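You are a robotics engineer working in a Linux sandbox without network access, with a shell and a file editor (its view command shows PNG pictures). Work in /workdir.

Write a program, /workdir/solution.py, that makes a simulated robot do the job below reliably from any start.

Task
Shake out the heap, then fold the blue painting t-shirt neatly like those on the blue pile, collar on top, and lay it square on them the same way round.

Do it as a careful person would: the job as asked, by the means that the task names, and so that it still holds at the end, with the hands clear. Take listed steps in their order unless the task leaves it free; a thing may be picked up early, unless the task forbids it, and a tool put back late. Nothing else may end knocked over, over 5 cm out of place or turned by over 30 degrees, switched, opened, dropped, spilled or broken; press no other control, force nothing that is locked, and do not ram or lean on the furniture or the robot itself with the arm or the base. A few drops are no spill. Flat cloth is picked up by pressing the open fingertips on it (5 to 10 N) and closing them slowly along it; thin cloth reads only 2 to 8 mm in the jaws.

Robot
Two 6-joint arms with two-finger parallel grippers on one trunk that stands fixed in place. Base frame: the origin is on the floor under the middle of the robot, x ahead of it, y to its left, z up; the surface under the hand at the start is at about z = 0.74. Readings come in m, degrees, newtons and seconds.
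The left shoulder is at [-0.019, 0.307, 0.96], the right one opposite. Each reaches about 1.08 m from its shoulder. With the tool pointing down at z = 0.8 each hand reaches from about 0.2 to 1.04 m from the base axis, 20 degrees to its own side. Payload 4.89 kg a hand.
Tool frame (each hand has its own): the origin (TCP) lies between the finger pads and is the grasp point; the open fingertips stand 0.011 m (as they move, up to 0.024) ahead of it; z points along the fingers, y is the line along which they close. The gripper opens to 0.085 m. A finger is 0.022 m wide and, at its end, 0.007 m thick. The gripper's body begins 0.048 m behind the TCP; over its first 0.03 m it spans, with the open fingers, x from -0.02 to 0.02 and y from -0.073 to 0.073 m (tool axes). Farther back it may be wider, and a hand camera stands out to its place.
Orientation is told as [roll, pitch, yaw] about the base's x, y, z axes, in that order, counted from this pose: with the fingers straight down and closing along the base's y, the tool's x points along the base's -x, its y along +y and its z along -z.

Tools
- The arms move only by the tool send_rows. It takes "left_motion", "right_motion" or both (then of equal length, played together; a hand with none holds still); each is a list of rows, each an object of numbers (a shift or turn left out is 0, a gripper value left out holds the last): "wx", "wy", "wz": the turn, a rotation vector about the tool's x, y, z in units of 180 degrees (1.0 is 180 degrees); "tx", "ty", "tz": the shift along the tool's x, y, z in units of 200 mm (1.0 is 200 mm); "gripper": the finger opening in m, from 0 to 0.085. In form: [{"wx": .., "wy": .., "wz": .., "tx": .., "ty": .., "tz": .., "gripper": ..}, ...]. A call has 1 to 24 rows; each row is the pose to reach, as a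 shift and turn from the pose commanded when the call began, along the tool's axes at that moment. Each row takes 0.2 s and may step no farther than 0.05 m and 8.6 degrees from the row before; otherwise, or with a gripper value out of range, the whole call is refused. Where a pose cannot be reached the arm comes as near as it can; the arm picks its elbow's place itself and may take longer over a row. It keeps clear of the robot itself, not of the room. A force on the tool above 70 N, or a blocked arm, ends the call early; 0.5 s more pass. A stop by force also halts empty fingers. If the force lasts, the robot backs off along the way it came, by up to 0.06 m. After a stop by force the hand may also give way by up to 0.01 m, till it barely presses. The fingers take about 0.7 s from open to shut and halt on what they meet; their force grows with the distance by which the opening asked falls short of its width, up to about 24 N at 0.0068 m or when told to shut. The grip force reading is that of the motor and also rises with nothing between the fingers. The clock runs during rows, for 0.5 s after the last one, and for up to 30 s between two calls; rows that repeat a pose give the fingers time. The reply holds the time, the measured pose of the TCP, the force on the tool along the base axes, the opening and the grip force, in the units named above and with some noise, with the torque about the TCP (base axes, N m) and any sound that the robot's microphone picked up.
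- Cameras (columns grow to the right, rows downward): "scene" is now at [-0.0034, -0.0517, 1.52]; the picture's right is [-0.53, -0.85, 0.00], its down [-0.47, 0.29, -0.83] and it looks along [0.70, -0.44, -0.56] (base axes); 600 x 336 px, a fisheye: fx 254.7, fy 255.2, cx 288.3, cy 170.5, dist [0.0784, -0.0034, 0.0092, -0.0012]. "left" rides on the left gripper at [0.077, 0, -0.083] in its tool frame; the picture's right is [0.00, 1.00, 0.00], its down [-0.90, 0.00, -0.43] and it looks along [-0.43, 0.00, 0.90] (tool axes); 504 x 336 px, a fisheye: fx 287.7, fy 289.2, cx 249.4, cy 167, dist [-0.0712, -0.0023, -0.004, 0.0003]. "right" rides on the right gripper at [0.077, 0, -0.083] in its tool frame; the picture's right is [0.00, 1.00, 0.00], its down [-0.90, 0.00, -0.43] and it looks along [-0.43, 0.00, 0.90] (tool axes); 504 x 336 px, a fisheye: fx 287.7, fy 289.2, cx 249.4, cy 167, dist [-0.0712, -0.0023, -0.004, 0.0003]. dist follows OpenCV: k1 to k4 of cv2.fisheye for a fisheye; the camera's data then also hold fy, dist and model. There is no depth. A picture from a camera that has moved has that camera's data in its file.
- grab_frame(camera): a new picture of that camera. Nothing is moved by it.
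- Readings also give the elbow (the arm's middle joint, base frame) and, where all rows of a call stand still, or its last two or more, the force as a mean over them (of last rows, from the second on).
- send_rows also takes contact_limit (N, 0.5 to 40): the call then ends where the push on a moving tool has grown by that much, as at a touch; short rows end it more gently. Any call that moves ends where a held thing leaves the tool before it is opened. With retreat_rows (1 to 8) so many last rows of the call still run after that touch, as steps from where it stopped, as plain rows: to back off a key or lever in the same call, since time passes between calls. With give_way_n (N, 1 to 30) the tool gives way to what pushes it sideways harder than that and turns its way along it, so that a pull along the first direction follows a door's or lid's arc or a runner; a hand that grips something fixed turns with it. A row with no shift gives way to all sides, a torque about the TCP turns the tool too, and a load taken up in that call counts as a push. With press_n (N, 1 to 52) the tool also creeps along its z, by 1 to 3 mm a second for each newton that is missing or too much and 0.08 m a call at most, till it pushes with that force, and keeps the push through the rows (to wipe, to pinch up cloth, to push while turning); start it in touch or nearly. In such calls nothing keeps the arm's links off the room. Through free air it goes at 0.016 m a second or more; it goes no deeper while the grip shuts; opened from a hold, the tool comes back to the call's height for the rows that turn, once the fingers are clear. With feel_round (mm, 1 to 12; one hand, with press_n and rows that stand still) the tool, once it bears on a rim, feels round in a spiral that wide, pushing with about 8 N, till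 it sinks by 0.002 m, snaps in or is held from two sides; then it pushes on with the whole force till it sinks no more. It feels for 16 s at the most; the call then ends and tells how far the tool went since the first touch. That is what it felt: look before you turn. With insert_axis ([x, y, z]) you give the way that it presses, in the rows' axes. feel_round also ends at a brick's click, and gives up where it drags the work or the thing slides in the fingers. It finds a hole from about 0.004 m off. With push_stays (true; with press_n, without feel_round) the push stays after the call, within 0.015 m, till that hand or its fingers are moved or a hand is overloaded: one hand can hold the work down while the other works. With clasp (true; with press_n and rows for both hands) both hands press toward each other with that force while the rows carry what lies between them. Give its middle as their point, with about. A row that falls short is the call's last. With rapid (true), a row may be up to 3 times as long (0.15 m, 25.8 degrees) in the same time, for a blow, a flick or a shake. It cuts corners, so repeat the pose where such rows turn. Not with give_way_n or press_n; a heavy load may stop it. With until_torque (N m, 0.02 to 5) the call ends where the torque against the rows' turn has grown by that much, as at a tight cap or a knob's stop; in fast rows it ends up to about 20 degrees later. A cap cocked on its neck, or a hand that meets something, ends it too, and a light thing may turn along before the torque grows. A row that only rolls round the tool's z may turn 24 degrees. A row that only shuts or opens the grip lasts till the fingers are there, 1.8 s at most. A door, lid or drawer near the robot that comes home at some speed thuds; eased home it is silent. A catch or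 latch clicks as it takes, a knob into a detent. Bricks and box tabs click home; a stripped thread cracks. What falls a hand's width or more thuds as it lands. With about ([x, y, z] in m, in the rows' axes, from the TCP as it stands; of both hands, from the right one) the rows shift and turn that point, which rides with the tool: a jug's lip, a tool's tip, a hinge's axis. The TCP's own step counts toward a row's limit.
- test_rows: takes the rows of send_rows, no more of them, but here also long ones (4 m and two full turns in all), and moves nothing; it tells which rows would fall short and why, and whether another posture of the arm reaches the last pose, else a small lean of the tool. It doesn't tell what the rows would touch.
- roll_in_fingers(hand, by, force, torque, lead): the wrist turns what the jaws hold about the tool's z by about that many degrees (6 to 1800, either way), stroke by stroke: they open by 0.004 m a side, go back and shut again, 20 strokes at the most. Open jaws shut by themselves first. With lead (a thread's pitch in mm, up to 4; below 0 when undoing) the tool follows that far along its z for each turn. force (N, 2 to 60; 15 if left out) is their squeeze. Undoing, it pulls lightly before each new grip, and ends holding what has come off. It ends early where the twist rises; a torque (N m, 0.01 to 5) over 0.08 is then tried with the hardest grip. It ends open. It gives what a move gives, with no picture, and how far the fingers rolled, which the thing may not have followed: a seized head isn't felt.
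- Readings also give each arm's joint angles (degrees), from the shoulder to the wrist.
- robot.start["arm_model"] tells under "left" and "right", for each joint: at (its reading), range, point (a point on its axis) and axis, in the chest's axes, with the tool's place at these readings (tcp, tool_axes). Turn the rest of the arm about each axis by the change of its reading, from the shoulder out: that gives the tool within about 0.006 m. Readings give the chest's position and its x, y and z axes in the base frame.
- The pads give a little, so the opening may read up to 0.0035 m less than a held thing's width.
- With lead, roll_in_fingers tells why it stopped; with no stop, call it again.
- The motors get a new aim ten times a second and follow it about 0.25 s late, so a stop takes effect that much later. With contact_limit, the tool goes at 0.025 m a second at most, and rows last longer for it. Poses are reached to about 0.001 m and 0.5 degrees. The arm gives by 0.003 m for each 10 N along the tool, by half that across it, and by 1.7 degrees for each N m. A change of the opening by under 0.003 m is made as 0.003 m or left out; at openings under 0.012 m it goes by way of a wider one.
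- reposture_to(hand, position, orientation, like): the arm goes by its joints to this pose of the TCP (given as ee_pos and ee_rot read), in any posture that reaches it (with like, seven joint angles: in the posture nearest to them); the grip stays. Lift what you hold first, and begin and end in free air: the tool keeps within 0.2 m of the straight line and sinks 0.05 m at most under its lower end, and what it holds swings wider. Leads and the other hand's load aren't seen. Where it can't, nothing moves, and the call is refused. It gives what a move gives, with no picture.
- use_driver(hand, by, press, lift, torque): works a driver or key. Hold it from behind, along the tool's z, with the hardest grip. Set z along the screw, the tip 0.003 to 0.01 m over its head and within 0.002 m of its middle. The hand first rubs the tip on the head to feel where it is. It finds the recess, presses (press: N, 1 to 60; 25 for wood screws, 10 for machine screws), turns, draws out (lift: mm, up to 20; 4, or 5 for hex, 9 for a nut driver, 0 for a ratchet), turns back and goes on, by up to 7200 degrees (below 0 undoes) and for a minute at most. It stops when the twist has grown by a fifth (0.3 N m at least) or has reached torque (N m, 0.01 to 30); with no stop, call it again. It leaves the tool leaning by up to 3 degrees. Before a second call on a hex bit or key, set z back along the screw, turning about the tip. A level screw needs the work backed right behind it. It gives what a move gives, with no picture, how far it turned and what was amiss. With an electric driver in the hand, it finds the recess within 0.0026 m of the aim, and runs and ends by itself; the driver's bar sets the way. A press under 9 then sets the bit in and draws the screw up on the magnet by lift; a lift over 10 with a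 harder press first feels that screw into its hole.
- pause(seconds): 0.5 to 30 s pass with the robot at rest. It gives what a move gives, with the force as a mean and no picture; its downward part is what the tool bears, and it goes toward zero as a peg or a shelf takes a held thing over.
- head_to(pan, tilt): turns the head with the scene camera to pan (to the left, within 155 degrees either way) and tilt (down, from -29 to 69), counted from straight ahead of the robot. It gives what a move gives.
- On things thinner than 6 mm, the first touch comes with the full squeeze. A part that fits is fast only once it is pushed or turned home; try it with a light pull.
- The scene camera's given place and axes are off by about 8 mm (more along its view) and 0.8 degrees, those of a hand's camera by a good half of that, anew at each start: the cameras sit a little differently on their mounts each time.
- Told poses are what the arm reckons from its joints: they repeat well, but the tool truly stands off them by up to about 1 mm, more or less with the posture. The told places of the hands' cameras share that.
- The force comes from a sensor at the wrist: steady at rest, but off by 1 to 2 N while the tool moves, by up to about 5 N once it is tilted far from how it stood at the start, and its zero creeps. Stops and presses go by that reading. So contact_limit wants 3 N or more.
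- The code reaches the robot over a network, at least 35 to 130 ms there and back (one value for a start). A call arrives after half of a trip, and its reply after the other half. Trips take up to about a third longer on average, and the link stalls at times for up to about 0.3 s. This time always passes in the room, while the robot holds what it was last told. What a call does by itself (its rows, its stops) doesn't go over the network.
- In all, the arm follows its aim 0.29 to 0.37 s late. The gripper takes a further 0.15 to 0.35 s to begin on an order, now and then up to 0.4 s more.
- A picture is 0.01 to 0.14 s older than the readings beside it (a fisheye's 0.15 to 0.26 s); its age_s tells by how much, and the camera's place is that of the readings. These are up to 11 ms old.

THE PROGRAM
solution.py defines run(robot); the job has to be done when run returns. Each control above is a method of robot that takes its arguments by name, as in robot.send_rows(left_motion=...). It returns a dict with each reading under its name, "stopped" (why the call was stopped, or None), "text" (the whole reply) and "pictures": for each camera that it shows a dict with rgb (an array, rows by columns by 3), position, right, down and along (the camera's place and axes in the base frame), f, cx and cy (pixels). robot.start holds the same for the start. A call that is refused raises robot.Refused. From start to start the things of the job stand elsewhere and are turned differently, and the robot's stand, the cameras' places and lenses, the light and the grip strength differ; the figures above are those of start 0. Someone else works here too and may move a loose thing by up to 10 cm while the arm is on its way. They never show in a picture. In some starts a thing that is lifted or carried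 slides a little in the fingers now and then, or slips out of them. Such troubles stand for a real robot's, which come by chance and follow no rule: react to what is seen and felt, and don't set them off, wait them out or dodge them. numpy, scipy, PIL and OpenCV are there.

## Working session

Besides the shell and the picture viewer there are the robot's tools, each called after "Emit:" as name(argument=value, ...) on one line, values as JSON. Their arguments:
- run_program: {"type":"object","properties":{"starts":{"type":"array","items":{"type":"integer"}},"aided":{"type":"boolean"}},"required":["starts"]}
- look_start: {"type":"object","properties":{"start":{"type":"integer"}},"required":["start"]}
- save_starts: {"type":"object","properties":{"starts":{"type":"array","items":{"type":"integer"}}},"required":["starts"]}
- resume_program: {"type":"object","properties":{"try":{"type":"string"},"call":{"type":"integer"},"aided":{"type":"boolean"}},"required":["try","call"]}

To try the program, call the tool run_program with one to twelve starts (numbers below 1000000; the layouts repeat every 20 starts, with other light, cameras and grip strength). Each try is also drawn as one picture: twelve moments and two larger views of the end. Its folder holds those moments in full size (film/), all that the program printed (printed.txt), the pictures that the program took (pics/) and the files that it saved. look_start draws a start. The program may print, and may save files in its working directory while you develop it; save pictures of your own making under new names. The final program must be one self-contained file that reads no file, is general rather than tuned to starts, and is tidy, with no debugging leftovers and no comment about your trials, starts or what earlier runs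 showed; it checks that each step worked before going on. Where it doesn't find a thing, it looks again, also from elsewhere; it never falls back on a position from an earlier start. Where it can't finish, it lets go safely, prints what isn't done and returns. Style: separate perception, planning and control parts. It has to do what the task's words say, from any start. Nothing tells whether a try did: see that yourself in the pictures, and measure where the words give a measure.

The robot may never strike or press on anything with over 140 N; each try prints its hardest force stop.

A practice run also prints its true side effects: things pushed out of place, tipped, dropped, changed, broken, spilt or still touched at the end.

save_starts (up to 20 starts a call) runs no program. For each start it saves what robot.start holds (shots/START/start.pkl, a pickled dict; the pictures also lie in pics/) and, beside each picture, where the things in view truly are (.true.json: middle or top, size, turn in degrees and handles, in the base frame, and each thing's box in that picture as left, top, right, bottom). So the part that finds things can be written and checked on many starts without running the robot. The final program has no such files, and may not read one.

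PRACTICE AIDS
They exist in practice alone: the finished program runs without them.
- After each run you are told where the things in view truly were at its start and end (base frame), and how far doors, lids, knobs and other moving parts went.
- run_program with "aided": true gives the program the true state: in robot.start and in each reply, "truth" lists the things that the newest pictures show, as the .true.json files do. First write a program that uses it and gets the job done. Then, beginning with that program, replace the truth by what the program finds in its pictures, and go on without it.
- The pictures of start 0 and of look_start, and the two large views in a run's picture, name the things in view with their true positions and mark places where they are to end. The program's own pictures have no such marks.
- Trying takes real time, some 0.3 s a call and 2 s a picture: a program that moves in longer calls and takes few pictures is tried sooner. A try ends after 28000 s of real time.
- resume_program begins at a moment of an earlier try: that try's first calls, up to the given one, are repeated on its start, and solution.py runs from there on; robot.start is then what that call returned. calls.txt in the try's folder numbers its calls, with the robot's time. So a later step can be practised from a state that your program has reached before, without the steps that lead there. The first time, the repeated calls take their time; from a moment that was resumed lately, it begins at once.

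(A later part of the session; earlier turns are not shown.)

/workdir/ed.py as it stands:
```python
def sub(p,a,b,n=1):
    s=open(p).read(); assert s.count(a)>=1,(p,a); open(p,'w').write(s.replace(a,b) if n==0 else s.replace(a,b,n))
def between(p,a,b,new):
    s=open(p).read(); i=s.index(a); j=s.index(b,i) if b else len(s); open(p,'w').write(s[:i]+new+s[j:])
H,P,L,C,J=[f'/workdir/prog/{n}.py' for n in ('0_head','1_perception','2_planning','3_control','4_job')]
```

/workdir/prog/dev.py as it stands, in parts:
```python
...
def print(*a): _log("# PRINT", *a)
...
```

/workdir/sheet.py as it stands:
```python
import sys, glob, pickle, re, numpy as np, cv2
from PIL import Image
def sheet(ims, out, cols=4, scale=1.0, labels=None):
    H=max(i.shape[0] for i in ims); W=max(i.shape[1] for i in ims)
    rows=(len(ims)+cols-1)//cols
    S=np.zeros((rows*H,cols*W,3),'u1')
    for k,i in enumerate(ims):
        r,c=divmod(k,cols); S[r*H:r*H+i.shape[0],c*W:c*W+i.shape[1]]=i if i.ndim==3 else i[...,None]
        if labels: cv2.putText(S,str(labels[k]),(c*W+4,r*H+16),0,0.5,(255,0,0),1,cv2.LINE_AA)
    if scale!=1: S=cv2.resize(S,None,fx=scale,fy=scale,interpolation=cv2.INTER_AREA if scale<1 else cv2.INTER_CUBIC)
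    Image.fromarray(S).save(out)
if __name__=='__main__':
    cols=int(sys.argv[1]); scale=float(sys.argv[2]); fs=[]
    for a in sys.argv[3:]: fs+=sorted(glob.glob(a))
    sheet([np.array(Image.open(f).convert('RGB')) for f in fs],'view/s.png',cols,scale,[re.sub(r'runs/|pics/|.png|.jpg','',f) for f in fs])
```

View /workdir/view/s2.png

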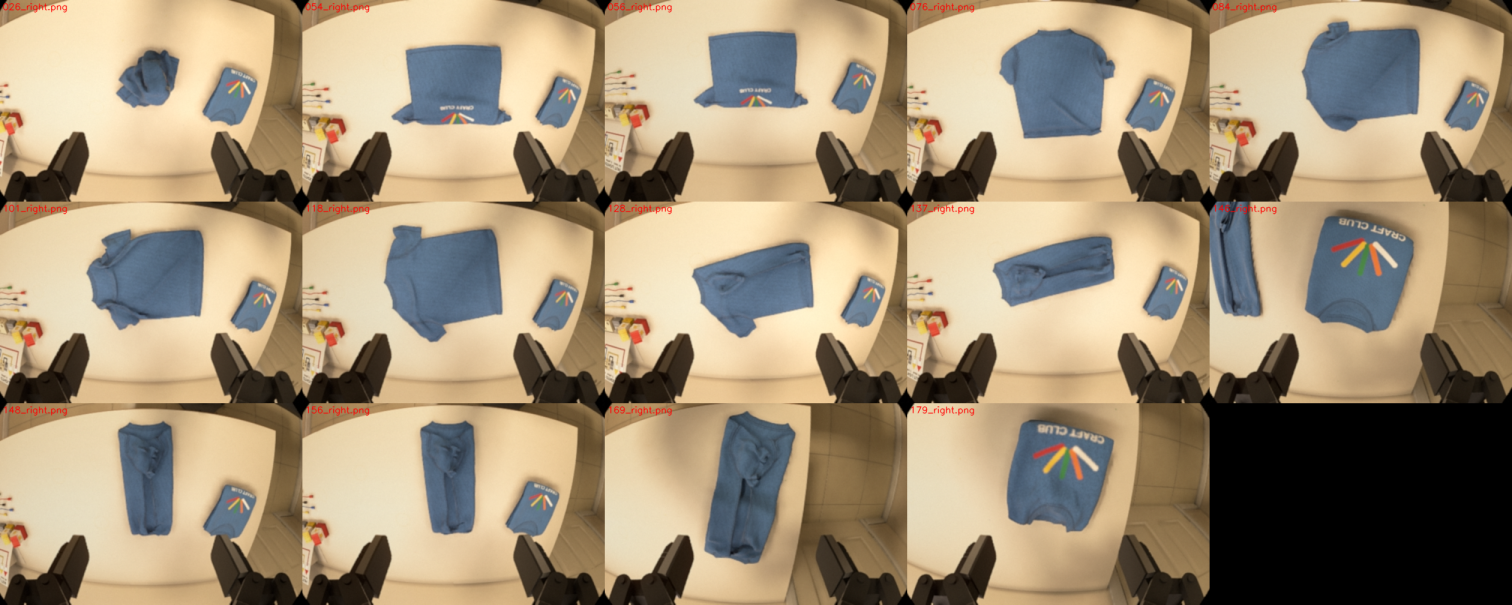

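View /workdir/runs/024_start524/film.png

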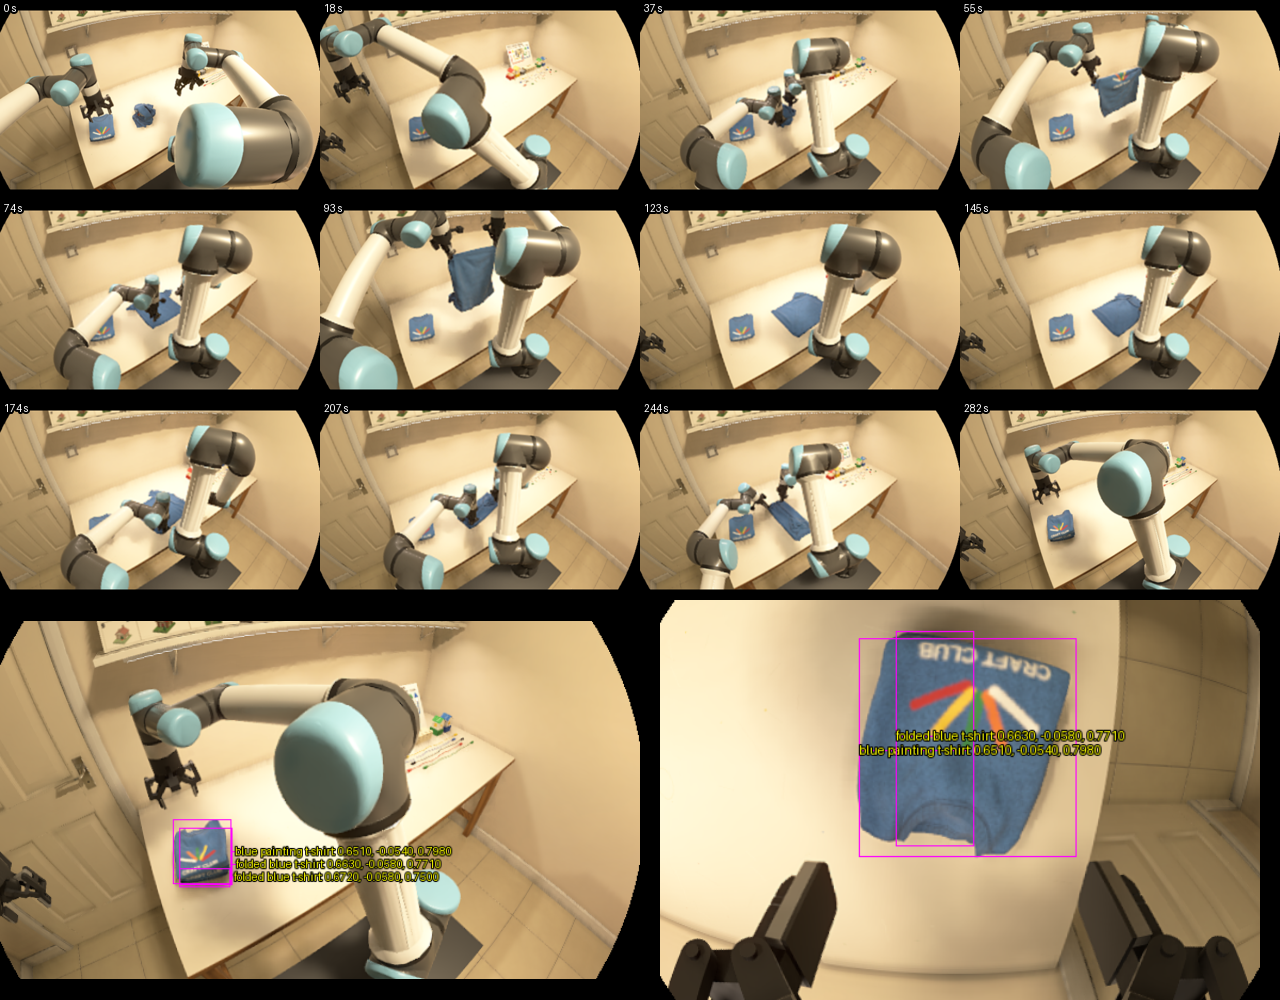

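```bash
cd /workdir && ls runs/024_start500/film; python - <<'EOF'
import glob,json
from sheet import sheet
from PIL import Image
import numpy as np, cv2
ims=[];L=[]
for d in sorted(glob.glob('runs/024_start*')):
    fs=sorted(glob.glob(d+'/film/*'))
    im=np.array(Image.open(fs[-1]).convert('RGB')).astype(int)
    b=(im[...,2]-im[...,0]>15)&(im[...,2]-im[...,1]>8)&(im[...,1]<150)
    from scipy import ndimage
    lab,n=ndimage.label(ndimage.binary_opening(b,iterations=2))
    if n==0: continue
    a=np.bincount(lab.ravel())[1:].argmax()+1
    r,c=[int(x) for x in ndimage.center_of_mass(lab==a)]
    P=np.pad(im,((60,60),(60,60),(0,0)))[r+60-45:r+60+45,c+60-50:c+60+50].astype('u1')
    ims.append(cv2.resize(P,None,fx=3.4,fy=3.4,interpolation=cv2.INTER_CUBIC));L.append(d[-3:])
print(fs, im.shape)
sheet(ims,'view/s2.png',4,1,L)
EOF
```

```text
00_0s.png
01_20s.png
02_41s.png
03_61s.png
04_81s.png
05_100s.png
06_121s.png
07_143s.png
08_172s.png
09_209s.png
10_248s.png
11_280s.png
['runs/024_start539/film/00_0s.png', 'runs/024_start539/film/01_16s.png', 'runs/024_start539/film/02_40s.png', 'runs/024_start539/film/03_57s.png', 'runs/024_start539/film/04_74s.png', 'runs/024_start539/film/05_98s.png', 'runs/024_start539/film/06_108s.png', 'runs/024_start539/film/07_132s.png', 'runs/024_start539/film/08_157s.png', 'runs/024_start539/film/09_189s.png', 'runs/024_start539/film/10_223s.png', 'runs/024_start539/film/11_253s.png'] (400, 640, 3)
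```

View /workdir/view/s2.png

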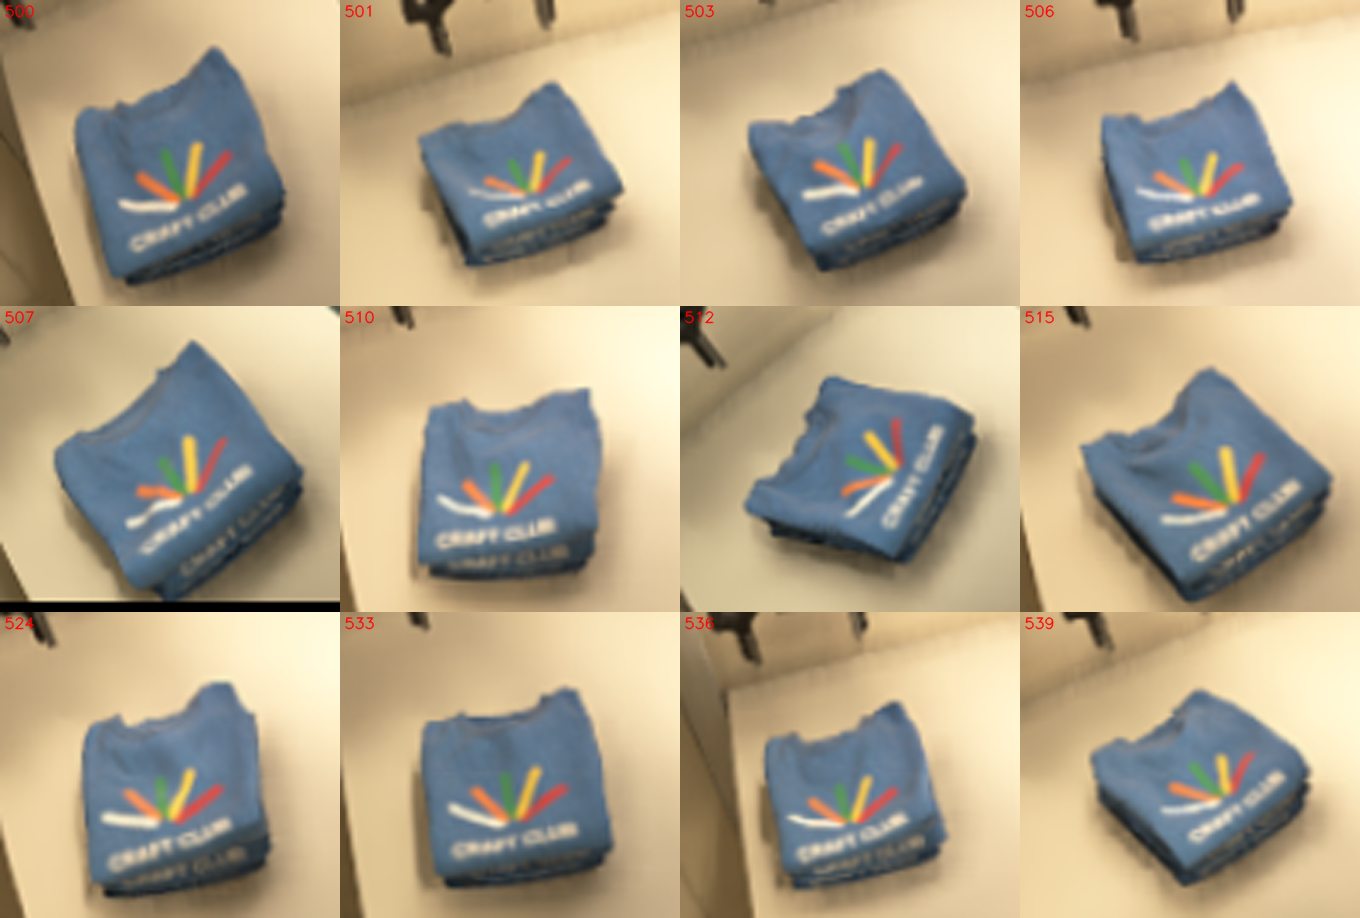

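```bash
cd /workdir && grep -il -E "\bpat\b|flatten|def smooth|def pat|press_flat" old/* src/* prog/* *.py runs/*/solution.py 2>/dev/null | head -20; ls old src prog; cat build.sh; ls runs | sed 's/_start.*//' | uniq -c
```

```text
src/base.py
pv.py
runs/009_start0/solution.py
runs/009_start1/solution.py
runs/010_start0/solution.py
runs/010_start1/solution.py
runs/010_start11/solution.py
runs/010_start13/solution.py
runs/010_start16/solution.py
runs/010_start18/solution.py
runs/010_start19/solution.py
runs/010_start2/solution.py
runs/010_start3/solution.py
runs/010_start4/solution.py
runs/010_start5/solution.py
runs/010_start9/solution.py
runs/011_start0/solution.py
runs/011_start1/solution.py
runs/011_start11/solution.py
runs/011_start13/solution.py
old:
prog_013
prog_014
prog_017
prog_018
prog_019
prog_021b
prog_022
prog_023

prog:
0_head.py
1_perception.py
2_planning.py
3_control.py
4_job.py
dev.py
variant.py

src:
base.py
#!/bin/sh
cd /workdir
if [ "$1" = final ]; then cat prog/[0-4]_*.py | grep -v '^ *note(' | python -c "import sys; sys.stdout.write(sys.stdin.read().rstrip('\n')+'\n')" > solution.py; else cat prog/[0-4]_*.py prog/dev.py prog/variant.py > solution.py; fi
python -m py_compile solution.py && wc -l solution.py
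      1 002
      4 003
      1 004
      1 005
      1 006
      1 007
      1 008
      2 009
     12 010
     12 011
     12 012
     12 013
     12 014
      1 015
      1 016
     12 017
     12 018
     12 019
     12 020
     12 021
     12 022
     12 023
     12 024
```

```bash
cd /workdir && grep -n -i -E "\bpat\b|flatten|def smooth|def pat" runs/01[0-4]_start0/solution.py runs/017*/solution.py | head -20; cat prog/dev.py; cat prog/variant.py; cat pv.py; cat tri.py | head -40
```

```text
runs/010_start0/solution.py:96:def path(b,tag,step=0.045,turn=8,least=0,**W):
runs/011_start0/solution.py:96:def path(b,tag,step=0.045,turn=8,least=0,**W):
runs/012_start0/solution.py:103:def path(b,tag,step=0.045,turn=8,least=0,**W):
runs/013_start0/solution.py:789:                shirt = self.flatten()
runs/013_start0/solution.py:798:    def flatten(self):


# ---- development harness
import time as _time, pickle as _pickle
_T0 = _time.time()
def _fmt(a):
    if isinstance(a, (float, np.floating)): return f"{a:.4f}"
    if isinstance(a, (tuple, list, np.ndarray)): return "[" + " ".join(_fmt(x) for x in a) + "]"
    return str(a)
def _log(*a):
    with open("log.txt", "a") as f: f.write(" ".join(_fmt(x) for x in a) + "\n")
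def note(*a): _log("#", *a)
def print(*a): _log("# PRINT", *a)
STARTS=[[0.4205, -0.5288, 1.0613], [0.4528, -0.5085, 1.055], [0.3382, -0.4999, 1.0824], [0.4233, -0.6439, 1.0675], [0.506, -0.5686, 1.0777], [0.4202, -0.5981, 1.0645], [0.5199, -0.5713, 1.0413], [0.5004, -0.6189, 1.1113], [0.4502, -0.6249, 1.0178], [0.4454, -0.5945, 1.0321], [0.3625, -0.5436, 1.07], [0.369, -0.5216, 1.0715], [0.4022, -0.4545, 1.034], [0.473, -0.5247, 1.0318], [0.3393, -0.5174, 1.0256], [0.4059, -0.5656, 1.063], [0.4299, -0.5626, 1.0106], [0.3663, -0.5486, 1.0808], [0.4152, -0.5858, 1.0324], [0.4141, -0.4803, 1.0353]]
LIMIT = 720
class _Done(BaseException): pass
class _Proxy:
    def __init__(s, r): s.r = r; s.start = r.start; s.Refused = r.Refused; s.n = 0; s.calls = 0
    def _truth(s, rep):
        if "truth" in rep:
            T = rep["truth"]; T = T["things"] if isinstance(T, dict) else T
            for t in T:
                if "painting" in t["name"]: _log("   truth", t["own_corners"], "neck", t["neck"], "open", t["lies_open"], "top", t["top_z"], "c", t["centre"])
    def send_rows(s, **k):
        s.calls += 1
        rep = s.r.send_rows(**k)
        n = len(k.get("left_motion") or k.get("right_motion"))
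        import sys; f = sys._getframe(1); names = []
        while f and f.f_code.co_name != "do": names.append(f.f_code.co_name); f = f.f_back
        _log(f"[{rep['time_s']:.1f}s/{_time.time()-_T0:.0f}] c{s.calls}", "/".join(names[::-1][:-1][:5]), n, "stop:", rep["stopped"], *[f"{h[0]}: {rep[h+'_ee_pos']} {rep[h+'_ee_rot']} F{rep[h+'_wrist_force']} g{rep[h+'_finger_gap']} {rep[h+'_gripper_force']}" for h in HANDS if h + "_motion" in k])
        ex = {a: v for a, v in rep.items() if not (a in ("stopped", "text", "pictures", "truth", "time_s", "chest position", "chest axes", "head pan, tilt") or "joints allow" in a or a.split("_", 1)[-1] in ("ee_pos", "ee_rot", "wrist_force", "moment", "finger_gap", "gripper_force", "elbow", "joint angles", "mean force"))}
        if ex: _log("   EXTRA", ex)
        if "release" in names and "draw_back" in names: s._truth(rep)
        if rep["time_s"] > LIMIT: raise _Done()
        return rep
    def grab_frame(s, **k):
        s.calls += 1
        rep = s.r.grab_frame(**k); s.n += 1
        _pickle.dump(rep, open(f"snap_{s.n:02d}.pkl", "wb")); _log(f"   snap {s.n} c{s.calls}"); s._truth(rep)
        return rep
    def __getattr__(s, a): return getattr(s.r, a)
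_run = run
def run(robot):
    k = int(np.argmin(np.linalg.norm(np.array(STARTS) - robot.start["right_ee_pos"], axis=1)))
    note("layout", k)
    variant(k)
    try: _run(_Proxy(robot))
    except _Done: note("time limit")
    except Exception:
        import traceback; note("CRASH", traceback.format_exc())
def variant(k): pass
"""load the program and replay its calibration for a run"""
import pickle,glob,numpy as np,os,re
src=''.join(open(f).read() for f in sorted(glob.glob('/workdir/prog/[0-4]_*.py')))
G={'note':lambda *a:None}; exec(compile(src,'sol','exec'),G); globals().update({k:v for k,v in G.items() if not k.startswith('__')})
def snap(run,k,n):
    fs=sorted(glob.glob(f'/workdir/runs/{run}_start{k}/snap_*.pkl')); return pickle.load(open(fs[n-1 if n>0 else n],'rb'))
def pic(run,k,n): return snap(run,k,n)['pictures']['right']
_m={}
def setup(run,k,h=0.041):
    if (run,k) not in _m:
        P=max(find_patches(Camera(pic(run,k,1)),0.03),key=lambda p:p.printed.sum()); mark=CHART[P.printed].mean(0)
        mount=calibrate([pic(run,k,n) for n in range(2,7)],mark,h)
        for n in (7,8):
            p=min(find_patches(Camera(pic(run,k,n),mount),h),key=lambda p:np.linalg.norm(p.centre-P.centre))
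            if p.whole: break
        _m[run,k]=mount,measure_folded(p,heading_of(p.centre-CHART[p.printed].mean(0)),h),p.camera
    return _m[run,k]
def patch(run,k,n,h=0.004):
    mount,pile,_=setup(run,k); c=Camera(pic(run,k,n),mount); return find_patches(c,h,pile.silhouette(c))[0]
def truth(run,k,n,name='painting'):
    T=snap(run,k,n)['truth']; T=T['things'] if isinstance(T,dict) else T
    return [t for t in T if name in t['name']]
import pickle, numpy as np
from geo import *
def ray(p,uv):
    x=(uv[0]-p['cx'])/p['f']; y=(uv[1]-p['cy'])/p['fy']; td=np.hypot(x,y); k=p['dist']; th=td
    for _ in range(20): t2=th*th; th=td/(1+t2*(k[0]+t2*(k[1]+t2*(k[2]+t2*k[3]))))
    return (p['right']*x+p['down']*y)/td*np.sin(th)+p['along']*np.cos(th)
def tri(L):
    A=np.zeros((3,3)); b=np.zeros(3)
    for p,uv in L:
        d=ray(p,uv); Q=np.eye(3)-np.outer(d,d); A+=Q; b+=Q@p['position']
    return np.linalg.solve(A,b)
if __name__=='__main__':
    import glob
    s=pickle.load(open('shots/4/start.pkl','rb'))['pictures']['scene']
    l=pickle.load(open(sorted(glob.glob('runs/003_start0/snap_*_left.pkl'))[-1],'rb'))['pictures']['left']
    # front lower edge of the shelf: a line along y seen from both cameras
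    for uv1 in [(225,100),(400,103),(540,113)]:
        for uv2 in [(430,240),(330,150)]:
            d1=ray(s,uv1); d2=ray(l,uv2)
            t=np.linalg.solve(np.array([[d1[0],-d2[0]],[d1[2],-d2[2]]]),(l['position']-s['position'])[[0,2]])
            print((s['position']+t[0]*d1).round(3))
```

```bash
cd /workdir && for r in 020 021 022; do for d in runs/${r}_start*; do ls $d | tr '\n' ' '; echo; break; done; done; grep -h "top_z" runs/021_start*/log.txt | tail -3; for d in runs/021_start* runs/023_start*; do echo -n "$d: "; grep "top_z" $d/log.txt | tail -1 | cut -c1-400; echo; done
```

```text
calls.txt film film.png log.txt pics printed.txt snap_01.pkl snap_02.pkl snap_03.pkl snap_04.pkl snap_05.pkl snap_06.pkl snap_07.pkl snap_08.pkl snap_09.pkl snap_10.pkl snap_11.pkl snap_12.pkl snap_13.pkl snap_14.pkl snap_15.pkl snap_16.pkl snap_17.pkl snap_18.pkl solution.py 
calls.txt film film.png log.txt pics printed.txt snap_01.pkl snap_02.pkl snap_03.pkl snap_04.pkl snap_05.pkl snap_06.pkl snap_07.pkl snap_08.pkl snap_09.pkl snap_10.pkl snap_11.pkl snap_12.pkl snap_13.pkl snap_14.pkl snap_15.pkl snap_16.pkl snap_17.pkl snap_18.pkl snap_19.pkl snap_20.pkl snap_21.pkl solution.py 
calls.txt film film.png log.txt pics printed.txt snap_01.pkl snap_02.pkl snap_03.pkl snap_04.pkl snap_05.pkl snap_06.pkl snap_07.pkl snap_08.pkl snap_09.pkl snap_10.pkl snap_11.pkl snap_12.pkl snap_13.pkl snap_14.pkl snap_15.pkl snap_16.pkl snap_17.pkl snap_18.pkl snap_19.pkl snap_20.pkl snap_21.pkl solution.py 
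runs/021_start300: 
runs/021_start301: 
runs/021_start302: 
runs/021_start303: 
runs/021_start304: 
runs/021_start305: 
runs/021_start309: 
runs/021_start310: 
runs/021_start311: 
runs/021_start312: 
runs/021_start314: 
runs/021_start319: 
runs/023_start0: 
runs/023_start1: 
runs/023_start10: 
runs/023_start11: 
runs/023_start2: 
runs/023_start3: 
runs/023_start4: 
runs/023_start5: 
runs/023_start6: 
runs/023_start7: 
runs/023_start8: 
runs/023_start9: 
```

```bash
cd /workdir && for d in runs/018_start* runs/019_start* runs/021_start* runs/023_start*; do echo -n "$d: "; grep "   truth" $d/log.txt | tail -1 | cut -c1-300; done | grep truth; grep -n "fold_onto_pile" runs/022_start402/log.txt | cut -c1-330
```

```text
runs/018_start0:    truth [[0.8020 -0.0070 0.7980] [0.8000 -0.0560 0.7980] [0.6840 -0.0730 0.7960] [0.6780 0.0280 0.8010]] neck [0.7830 -0.0330 0.7870] open 0.2600 top 0.8200 c [0.6900 -0.0200 0.7970]
runs/018_start1:    truth [[0.6710 -0.3840 0.7410] [0.5990 -0.3930 0.7410] [0.5430 -0.2910 0.7410] [0.6470 -0.4660 0.7410]] neck [0.5080 -0.3660 0.7450] open 0.2000 top 0.8510 c [0.5920 -0.3900 0.7720]
runs/018_start13:    truth [[0.7140 -0.0410 0.7920] [0.7270 -0.0800 0.7850] [0.6370 -0.0890 0.7910] [0.5950 -0.0310 0.7870]] neck [0.7290 -0.0640 0.7870] open 0.2700 top 0.8280 c [0.6270 -0.0520 0.7980]
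runs/018_start15:    truth [[0.7420 0.0020 0.7890] [0.7680 -0.0580 0.7940] [0.6270 -0.1000 0.7990] [0.6570 -0.0800 0.8080]] neck [0.7420 -0.0420 0.7880] open 0.2800 top 0.8240 c [0.6460 -0.0570 0.7970]
runs/018_start16:    truth [[0.8550 0.0130 0.7920] [0.8340 -0.0360 0.8010] [0.7640 -0.0010 0.7880] [0.7580 0.0280 0.7890]] neck [0.8730 -0.0080 0.7920] open 0.2600 top 0.8230 c [0.7660 0.0070 0.7970]
runs/018_start17:    truth [[0.7730 -0.0180 0.7970] [0.7260 -0.1220 0.7900] [0.6830 -0.1920 0.7490] [0.6610 0.0220 0.7910]] neck [0.7730 -0.0580 0.7910] open 0.3300 top 0.8210 c [0.6610 -0.0570 0.7880]
runs/018_start3:    truth [[0.8100 -0.0790 0.7910] [0.8130 -0.1160 0.7970] [0.7320 -0.1470 0.7920] [0.6940 -0.1250 0.8020]] neck [0.8130 -0.1090 0.8020] open 0.2700 top 0.8220 c [0.7110 -0.1180 0.7960]
runs/018_start4:    truth [[0.6810 -0.4120 0.7580] [0.7030 -0.4820 0.7550] [0.5360 -0.4680 0.7480] [0.6980 -0.4560 0.7550]] neck [0.7740 -0.5520 0.7420] open 0.3300 top 0.7930 c [0.7220 -0.4110 0.7550]
runs/018_start6:    truth [[0.8800 -0.0850 0.7960] [0.8850 -0.1430 0.7960] [0.8010 -0.1810 0.8020] [0.7630 -0.0660 0.7980]] neck [0.8760 -0.1240 0.7880] open 0.2700 top 0.8220 c [0.7770 -0.1190 0.7960]
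runs/018_start7:    truth [[0.8010 -0.0330 0.7980] [0.8000 -0.0880 0.7910] [0.7050 -0.1010 0.8000] [0.6680 -0.0500 0.7980]] neck [0.7890 -0.0470 0.7940] open 0.2600 top 0.8270 c [0.6920 -0.0540 0.7970]
runs/018_start8:    truth [[0.8320 0.0090 0.7950] [0.8780 -0.0580 0.8020] [0.7350 -0.1030 0.8030] [0.7470 0.0280 0.7940]] neck [0.8570 -0.0280 0.7880] open 0.2900 top 0.8200 c [0.7520 -0.0320 0.7960]
runs/018_start9:    truth [[0.7280 -0.0190 0.7920] [0.7320 -0.0730 0.7950] [0.6490 -0.1210 0.7950] [0.6420 -0.0830 0.8060]] neck [0.7500 -0.0460 0.7970] open 0.2600 top 0.8270 c [0.6480 -0.0700 0.7970]
runs/019_start101:    truth [[0.3790 -0.6470 0.7420] [0.3450 -0.3570 0.7420] [0.6150 -0.2890 0.7470] [0.6400 -0.6190 0.7470]] neck [0.7500 -0.4360 0.7420] open 0.8600 top 0.7680 c [0.5590 -0.4620 0.7460]
runs/019_start102:    truth [[0.7690 -0.2750 0.7580] [0.7730 -0.5810 0.7490] [0.5040 -0.6750 0.7450] [0.4760 -0.2830 0.7430]] neck [0.3970 -0.4640 0.7420] open 0.8500 top 0.7740 c [0.5970 -0.4500 0.7460]
runs/019_start104:    truth [[0.7510 -0.2910 0.7430] [0.5720 -0.4190 0.7420] [0.6490 -0.6930 0.7410] [0.5960 -0.5310 0.7550]] neck [0.7910 -0.6930 0.7550] open 0.5700 top 0.7770 c [0.7130 -0.5400 0.7470]
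runs/019_start105:    truth [[0.7680 -0.2970 0.7420] [0.6430 -0.5280 0.7460] [0.8020 -0.7860 0.7680] [0.5450 -0.4450 0.7450]] neck [0.6110 -0.6930 0.7430] open 0.5900 top 0.7770 c [0.7160 -0.5630 0.7470]
runs/019_start108:    truth [[0.8550 0.0170 0.7970] [0.8830 -0.0590 0.7940] [0.7990 -0.0860 0.7980] [0.7800 -0.0130 0.7890]] neck [0.8630 0.0040 0.7890] open 0.2900 top 0.8200 c [0.7650 -0.0330 0.7960]
runs/019_start110:    truth [[0.7790 -0.2670 0.7510] [0.7710 -0.5520 0.7570] [0.5170 -0.6320 0.7440] [0.4990 -0.2750 0.7410]] neck [0.4110 -0.4800 0.7430] open 0.8100 top 0.7740 c [0.6090 -0.4540 0.7470]
runs/019_start111:    truth [[0.5230 -0.3770 0.7430] [0.5370 -0.6920 0.7420] [0.7950 -0.7510 0.7500] [0.7600 -0.3000 0.7580]] neck [0.7020 -0.5260 0.7460] open 0.6700 top 0.7710 c [0.7160 -0.5290 0.7470]
runs/019_start112:    truth [[0.3930 -0.6810 0.7420] [0.3410 -0.3920 0.7420] [0.6380 -0.3290 0.7470] [0.6780 -0.6510 0.7480]] neck [0.7700 -0.4580 0.7430] open 0.8900 top 0.7800 c [0.5760 -0.4880 0.7460]
runs/019_start113:    truth [[0.5610 -0.6190 0.7420] [0.5500 -0.6400 0.7430] [0.4920 -0.4660 0.7500] [0.5540 -0.5360 0.7820]] neck [0.4850 -0.4090 0.7510] open 0.3800 top 0.7950 c [0.5140 -0.5180 0.7560]
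runs/019_start114:    truth [[0.5650 -0.3250 0.7560] [0.6120 -0.5580 0.7630] [0.7170 -0.2870 0.7530] [0.5610 -0.2720 0.7410]] neck [0.7430 -0.1980 0.7420] open 0.6100 top 0.7780 c [0.6450 -0.3430 0.7490]
runs/019_start118:    truth [[0.7850 -0.7430 0.7610] [0.6300 -0.5770 0.7460] [0.7620 -0.2900 0.7650] [0.5660 -0.6720 0.7420]] neck [0.5880 -0.4140 0.7420] open 0.5800 top 0.7780 c [0.7090 -0.5270 0.7470]
runs/019_start119:    truth [[0.7710 -0.2850 0.7490] [0.7860 -0.5990 0.7680] [0.5230 -0.6640 0.7510] [0.4820 -0.2470 0.7540]] neck [0.3940 -0.4540 0.7440] open 0.8600 top 0.7730 c [0.5960 -0.4470 0.7460]
runs/021_start300:    truth [[0.7800 -0.0060 0.7890] [0.7910 -0.0580 0.7910] [0.7480 -0.0130 0.7890] [0.6970 -0.0370 0.8030]] neck [0.7950 -0.0230 0.7880] open 0.2800 top 0.8260 c [0.6920 -0.0110 0.7950]
runs/021_start301:    truth [[0.8870 -0.0970 0.7970] [0.8900 -0.1490 0.8000] [0.7840 -0.1060 0.7940] [0.7870 -0.1320 0.8090]] neck [0.8930 -0.1260 0.7880] open 0.2700 top 0.8210 c [0.7890 -0.1230 0.7960]
runs/021_start302:    truth [[0.8580 -0.0050 0.8000] [0.8750 -0.0670 0.7950] [0.7630 -0.0270 0.7960] [0.7940 -0.0910 0.7940]] neck [0.8510 -0.0590 0.7920] open 0.2700 top 0.8190 c [0.7690 -0.0610 0.7940]
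runs/021_start303:    truth [[0.8050 -0.0640 0.7920] [0.8200 -0.1270 0.7980] [0.7270 -0.1310 0.8030] [0.7020 -0.0700 0.7910]] neck [0.8170 -0.1010 0.7890] open 0.2700 top 0.8220 c [0.7150 -0.1180 0.7970]
runs/021_start304:    truth [[0.7500 -0.0510 0.7950] [0.7310 -0.0980 0.7850] [0.6960 -0.0530 0.7870] [0.6640 -0.0650 0.7990]] neck [0.7430 -0.0860 0.7850] open 0.2800 top 0.8230 c [0.6550 -0.0540 0.7970]
runs/021_start305:    truth [[0.8260 -0.0250 0.7990] [0.8420 -0.0750 0.8000] [0.7670 -0.0690 0.8010] [0.7620 -0.0920 0.8030]] neck [0.8220 -0.0590 0.7930] open 0.2500 top 0.8260 c [0.7390 -0.0630 0.7970]
runs/021_start309:    truth [[0.7280 -0.0250 0.7890] [0.7320 -0.0810 0.7850] [0.6910 -0.0560 0.7870] [0.6510 -0.1080 0.7970]] neck [0.7520 -0.0420 0.7890] open 0.2700 top 0.8250 c [0.6450 -0.0700 0.7960]
runs/021_start310:    truth [[0.7870 -0.0640 0.8030] [0.7630 -0.1390 0.8030] [0.6530 -0.0740 0.7880] [0.6560 -0.0020 0.8010]] neck [0.7600 -0.0870 0.7930] open 0.2700 top 0.8240 c [0.6700 -0.0570 0.7970]
runs/021_start311:    truth [[0.7530 -0.0150 0.7910] [0.7540 -0.0680 0.7940] [0.6420 0.0050 0.7990] [0.6560 -0.0520 0.8000]] neck [0.7500 -0.0530 0.7880] open 0.2700 top 0.8170 c [0.6490 -0.0310 0.7950]
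runs/021_start312:    truth [[0.8560 -0.0350 0.8000] [0.8910 -0.0940 0.7950] [0.7630 -0.0780 0.7990] [0.7890 -0.1270 0.7960]] neck [0.8430 -0.0760 0.7950] open 0.2700 top 0.8270 c [0.7770 -0.1080 0.7960]
runs/021_start314:    truth [[0.7360 -0.6640 0.7470] [0.5830 -0.6320 0.7430] [0.4390 -0.5140 0.7460] [0.7700 -0.3400 0.7600]] neck [0.5720 -0.3110 0.7450] open 0.7600 top 0.7760 c [0.6340 -0.4910 0.7480]
runs/021_start319:    truth [[0.8400 -0.0770 0.7910] [0.8670 -0.1340 0.7960] [0.7630 -0.1950 0.7900] [0.7790 -0.1570 0.8130]] neck [0.8460 -0.1190 0.7960] open 0.2600 top 0.8240 c [0.7580 -0.1330 0.7970]
runs/023_start0:    truth [[0.4130 -0.4510 0.7480] [0.3800 -0.5100 0.7420] [0.5120 -0.6930 0.7490] [0.5360 -0.6330 0.7470]] neck [0.5260 -0.8550 0.7560] open 0.3600 top 0.7860 c [0.4780 -0.6580 0.7560]
runs/023_start1:    truth [[0.8770 -0.0730 0.7950] [0.8880 -0.1380 0.7950] [0.8020 -0.1080 0.7940] [0.8280 -0.1230 0.8040]] neck [0.9020 -0.1170 0.7830] open 0.2600 top 0.8210 c [0.7980 -0.1240 0.7970]
runs/023_start10:    truth [[0.5070 -0.3140 0.7550] [0.5410 -0.3200 0.7560] [0.5580 -0.6410 0.7510] [0.6270 -0.6260 0.7480]] neck [0.6040 -0.7280 0.7420] open 0.5100 top 0.7780 c [0.5650 -0.5320 0.7480]
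runs/023_start11:    truth [[0.7380 -0.0240 0.7970] [0.7330 -0.0600 0.7970] [0.6890 -0.0160 0.7950] [0.6900 -0.0700 0.8040]] neck [0.7650 -0.0420 0.7830] open 0.2900 top 0.8170 c [0.6510 -0.0320 0.7950]
runs/023_start2:    truth [[0.8400 -0.0080 0.7970] [0.8220 -0.0890 0.7850] [0.7590 -0.0690 0.7890] [0.7830 -0.0960 0.8150]] neck [0.8710 -0.0390 0.7830] open 0.2700 top 0.8300 c [0.7660 -0.0700 0.8010]
runs/023_start3:    truth [[0.7870 -0.0850 0.7940] [0.7940 -0.1200 0.7910] [0.7300 -0.0980 0.7940] [0.7660 -0.1280 0.7960]] neck [0.8330 -0.1030 0.7830] open 0.2900 top 0.8170 c [0.7160 -0.1200 0.7950]
runs/023_start4:    truth [[0.7470 -0.3480 0.7590] [0.7360 -0.4290 0.7680] [0.4130 -0.3490 0.7570] [0.4020 -0.3860 0.7490]] neck [0.3300 -0.3930 0.7420] open 0.5100 top 0.7740 c [0.5270 -0.3830 0.7480]
runs/023_start5:    truth [[0.8150 -0.0400 0.7910] [0.8270 -0.0830 0.7920] [0.7640 -0.0470 0.7930] [0.7640 -0.0750 0.8000]] neck [0.8490 -0.0400 0.7830] open 0.2800 top 0.8170 c [0.7390 -0.0580 0.7950]
runs/023_start6:    truth [[0.8330 -0.0640 0.7960] [0.8610 -0.1360 0.7950] [0.7700 -0.1290 0.7920] [0.7960 -0.1630 0.8130]] neck [0.8860 -0.1150 0.7830] open 0.2500 top 0.8260 c [0.7770 -0.1220 0.7980]
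runs/023_start7:    truth [[0.7830 -0.6890 0.7420] [0.5980 -0.6480 0.7420] [0.5500 -0.3310 0.7420] [0.6170 -0.4230 0.7630]] neck [0.7440 -0.2670 0.7420] open 0.6600 top 0.7660 c [0.6920 -0.4600 0.7470]
runs/023_start8:    truth [[0.5520 -0.2640 0.7420] [0.7670 -0.3030 0.7440] [0.7770 -0.6440 0.7450] [0.4560 -0.4920 0.7410]] neck [0.6230 -0.6580 0.7420] open 0.7800 top 0.7690 c [0.6500 -0.4890 0.7470]
runs/023_start9:    truth [[0.6820 -0.0610 0.8050] [0.7030 -0.0720 0.7970] [0.6520 -0.0530 0.7980] [0.6850 -0.1110 0.8130]] neck [0.7580 -0.0430 0.7830] open 0.2700 top 0.8260 c [0.6470 -0.0690 0.7980]
147:[211.7s/1976] c118 fold_onto_pile/shirt/camera/picture/move 7 stop: None l: [0.4194, 0.3394, 1.0951] [-0.3, 0.2, 0.3] F[0.1, -0.6, 0.2] g0.085 0.0 r: [0.5548, -0.0969, 1.1041] [0.0, -0.1, 0.0] F[0.4, -0.3, -0.5] g0.085 0.2
150:[215.2s/1983] c120 fold_onto_pile/gather/touch_down/move/go 9 stop: None l: [0.4849, -0.0241, 0.824] [3.9, -0.1, -151.4] F[0.4, -1.1, 0.6] g0.0359 0.1 r: [0.5123, -0.2027, 0.8246] [-4.0, -0.1, 168.8] F[0.2, -0.5, -0.3] g0.0355 0.0
151:[216.4s/1994] c121 fold_onto_pile/gather/touch_down/go 3 stop: None l: [0.4857, -0.0242, 0.7654] [4.2, 0.1, -150.9] F[0.4, -0.8, 3.7] g0.0363 0.8 r: [0.513, -0.2026, 0.7652] [-4.1, -0.1, 168.8] F[-0.5, -1.4, 3.9] g0.0359 0.2
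152:[219.9s/2063] c122 fold_onto_pile/gather 12 stop: None l: [0.4948, -0.0396, 0.7677] [3.9, 0.5, -151.0] F[0.1, 0.8, 5.8] g0.0031 32.5 r: [0.5165, -0.1851, 0.7674] [-4.0, 0.3, 168.9] F[0.0, -2.6, 5.5] g0.0027 32.8
153:[226.2s/2181] c123 fold_onto_pile/go 24 stop: None l: [0.831, 0.0403, 0.8755] [-46.1, -20.2, -22.5] F[1.4, -1.4, 2.5] g0.0031 32.8 r: [0.8643, -0.145, 0.8753] [46.2, -19.9, 41.9] F[-2.1, -2.3, -0.7] g0.0023 33.6
154:[227.5s/2204] c124 fold_onto_pile/go 3 stop: None l: [0.8451, 0.0436, 0.8228] [-44.9, -3.2, -12.6] F[1.2, -1.7, 2.8] g0.0031 32.5 r: [0.8772, -0.1415, 0.8244] [44.6, -4.8, 31.9] F[-1.3, -2.2, -0.3] g0.0023 32.2
155:[228.9s/2225] c125 fold_onto_pile/release 1 stop: None l: [0.8454, 0.0435, 0.8239] [-44.8, -3.2, -12.6] F[1.3, -1.8, 3.1] g0.03 0.0 r: [0.8773, -0.1414, 0.8244] [44.6, -4.8, 31.9] F[-1.4, -1.9, -0.8] g0.0304 0.1
156:[230.0s/2236] c126 fold_onto_pile/release/draw_back/move/go 2 stop: None l: [0.8512, 0.0786, 0.8582] [-44.8, -3.2, -12.6] F[1.8, -1.6, 2.2] g0.03 0.0 r: [0.8918, -0.173, 0.8607] [43.1, -7.5, 31.0] F[-1.5, -2.1, -0.9] g0.0304 0.1
```

```bash
cd /workdir && cp solution.py old/solution_024.py && cp -r prog old/prog_024 && cat rs.py | head -30; echo ----; head -50 e28.py; nproc; cat runs/015*/log.txt | head -5; ls runs/015* runs/016* -d
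```

```text
"""list of (run,start,snap) where the shirt had been laid by two hands but no hem was found"""
import glob
OUT=[]
for d in sorted(glob.glob('runs/01[89]_*')+glob.glob('runs/02*')):
    run,k=d[5:8],d.split('start')[1]; s=0
    try: Ls=open(d+'/log.txt').read().split('\n')
    except: continue
    for l in Ls:
        if l.startswith('   snap'): s=int(l.split()[1])
        if l.startswith('# open shaken None'): OUT.append((run,k,s))
if __name__=='__main__': print(len(OUT),OUT)
----
from ed import *
sub(P,'''        self.lies_open = self.length > FULL_LENGTH - 0.05 and all(self.shoulder_sag(side, 0.09) < 0.03 for side in (1, -1))
''','''        self.lies_open = (self.length > FULL_LENGTH - 0.04
                          and all(self.shoulder_sag(side, 0.09) < 0.03 for side in (1, -1)))
''')
sub(P,'''        return np.array([offset, offset + slope * self.neck[1]]) if -0.024 < bulge.min() and bulge.max() < 0.016 else None
''','''        straight = -0.024 < bulge.min() and bulge.max() < 0.016
        return np.array([offset, offset + slope * self.neck[1]]) if straight else None
''')
sub(P,'''def find_laid(patch, width, headings=range(0, 360, 3)):
''','''def find_laid(patch, width, headings=range(0, 360, 3)):
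    """The shirt, if it lies with a straight hem of about that width and its collar toward one of the headings."""
''')
sub(L,'''    return 1 if sum((second.at(0, v) - first.at(0, v)) @ first.u for first, second in zip(frames, frames[1:])) > 0 else -1
''','''    drift = sum((second.at(0, v) - first.at(0, v)) @ first.u for first, second in zip(frames, frames[1:]))
    return 1 if drift > 0 else -1
''')
sub(L,'''    frames = [shirt.frame] + [clear_of(pile, middle.moved(0, -FULL_LENGTH / 2), shirt.width / 2) for middle in middles[1:]]
''','''    hems = [middle.moved(0, -FULL_LENGTH / 2) for middle in middles[1:]]
    frames = [shirt.frame] + [clear_of(pile, hem, shirt.width / 2) for hem in hems]
''')
sub(L,'''        forth = arc(front.at(u, held), pile.frame.at(-u, hem - bite), wrap(front.heading, fold.heading), pile.height + 0.008, lean)
''','''        forth = arc(front.at(u, held), pile.frame.at(-u, hem - bite), wrap(front.heading, fold.heading),
                    pile.height + 0.008, lean)
''')
between(L,'ARM_BASES = {','def spot(place','''# The arms, and the furniture that they keep off.
ARM_BASES = {"left": np.array([0.06, 0.42]), "right": np.array([0.06, -0.42])}
SIDES = {"left": 1, "right": -1}
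SHOULDER_Z = 0.96
ARM_OFFSET = 0.134
WRIST_LINK = 0.1
TIP_TO_WRIST = 0.266
TCP_TO_TIP = 0.024
MAX_STRETCH = 0.8
MAX_ROLL = 168
MAX_PINCH_LEAN = 28
ABREAST = 66  # heading from the right hand to the left one that leaves the arms most room
POINTING_DOWN = np.diag([-1.0, 1.0, -1.0])
SHELF_X, SHELF_Z = 0.72, 1.21
TABLE_FRONT, TABLE_LEFT = 0.325, 0.115

# Where both hands reach what each step needs: the left hand's places for shaking
# and at the ends of the strokes that lay the shirt out, and the hem for the folds.
WORK_PLACE = np.array([0.56, -0.45])
SHAKE_PLACE = np.array([0.55, -0.3])
LAY_ENDS = {"any": Frame((0.72, -0.3), 0), "away": Frame((0.768, -0.29), 3), "toward": Frame((0.36, -0.355), 188)}
DANGLE_END = Frame((0.5, -0.83), -90)
PUT_DOWN_END = Frame((0.62, -0.37), 0)
SIDE_FOLD_FRAME = Frame((0.525, -0.32), -82)
DRAPE_FRAME = Frame((0.755, -0.38), 182)
2
# layout 19
[198.2s/850] c1 survey/camera/picture/move/go 5 stop: None l: [0.3596, 0.2402, 1.0941] [0.1, 0.0, 0.0] F[1.3, -0.5, -0.1] g0.0847 0.1 r: [0.4504, -0.2504, 1.2236] [0.0, 0.2, 0.0] F[-0.2, -0.8, -0.6] g0.0851 0.1
   snap 1 c2
   truth [[0.3420 -0.4770 0.7420] [0.3530 -0.5400 0.7420] [0.4890 -0.5210 0.7570] [0.4840 -0.4430 0.7550]] neck [0.3640 -0.4730 0.7410] open 0.2700 top 0.7750 c [0.4580 -0.4550 0.7530]
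[200.1s/854] c3 survey/feel_height/touch_down/move/go 5 stop: None r: [0.6968, -0.0714, 0.8598] [-0.4, 0.1, -0.1] F[0.2, -0.7, 0.0] g0.0117 0.1
runs/015_start8
runs/016_start8
```

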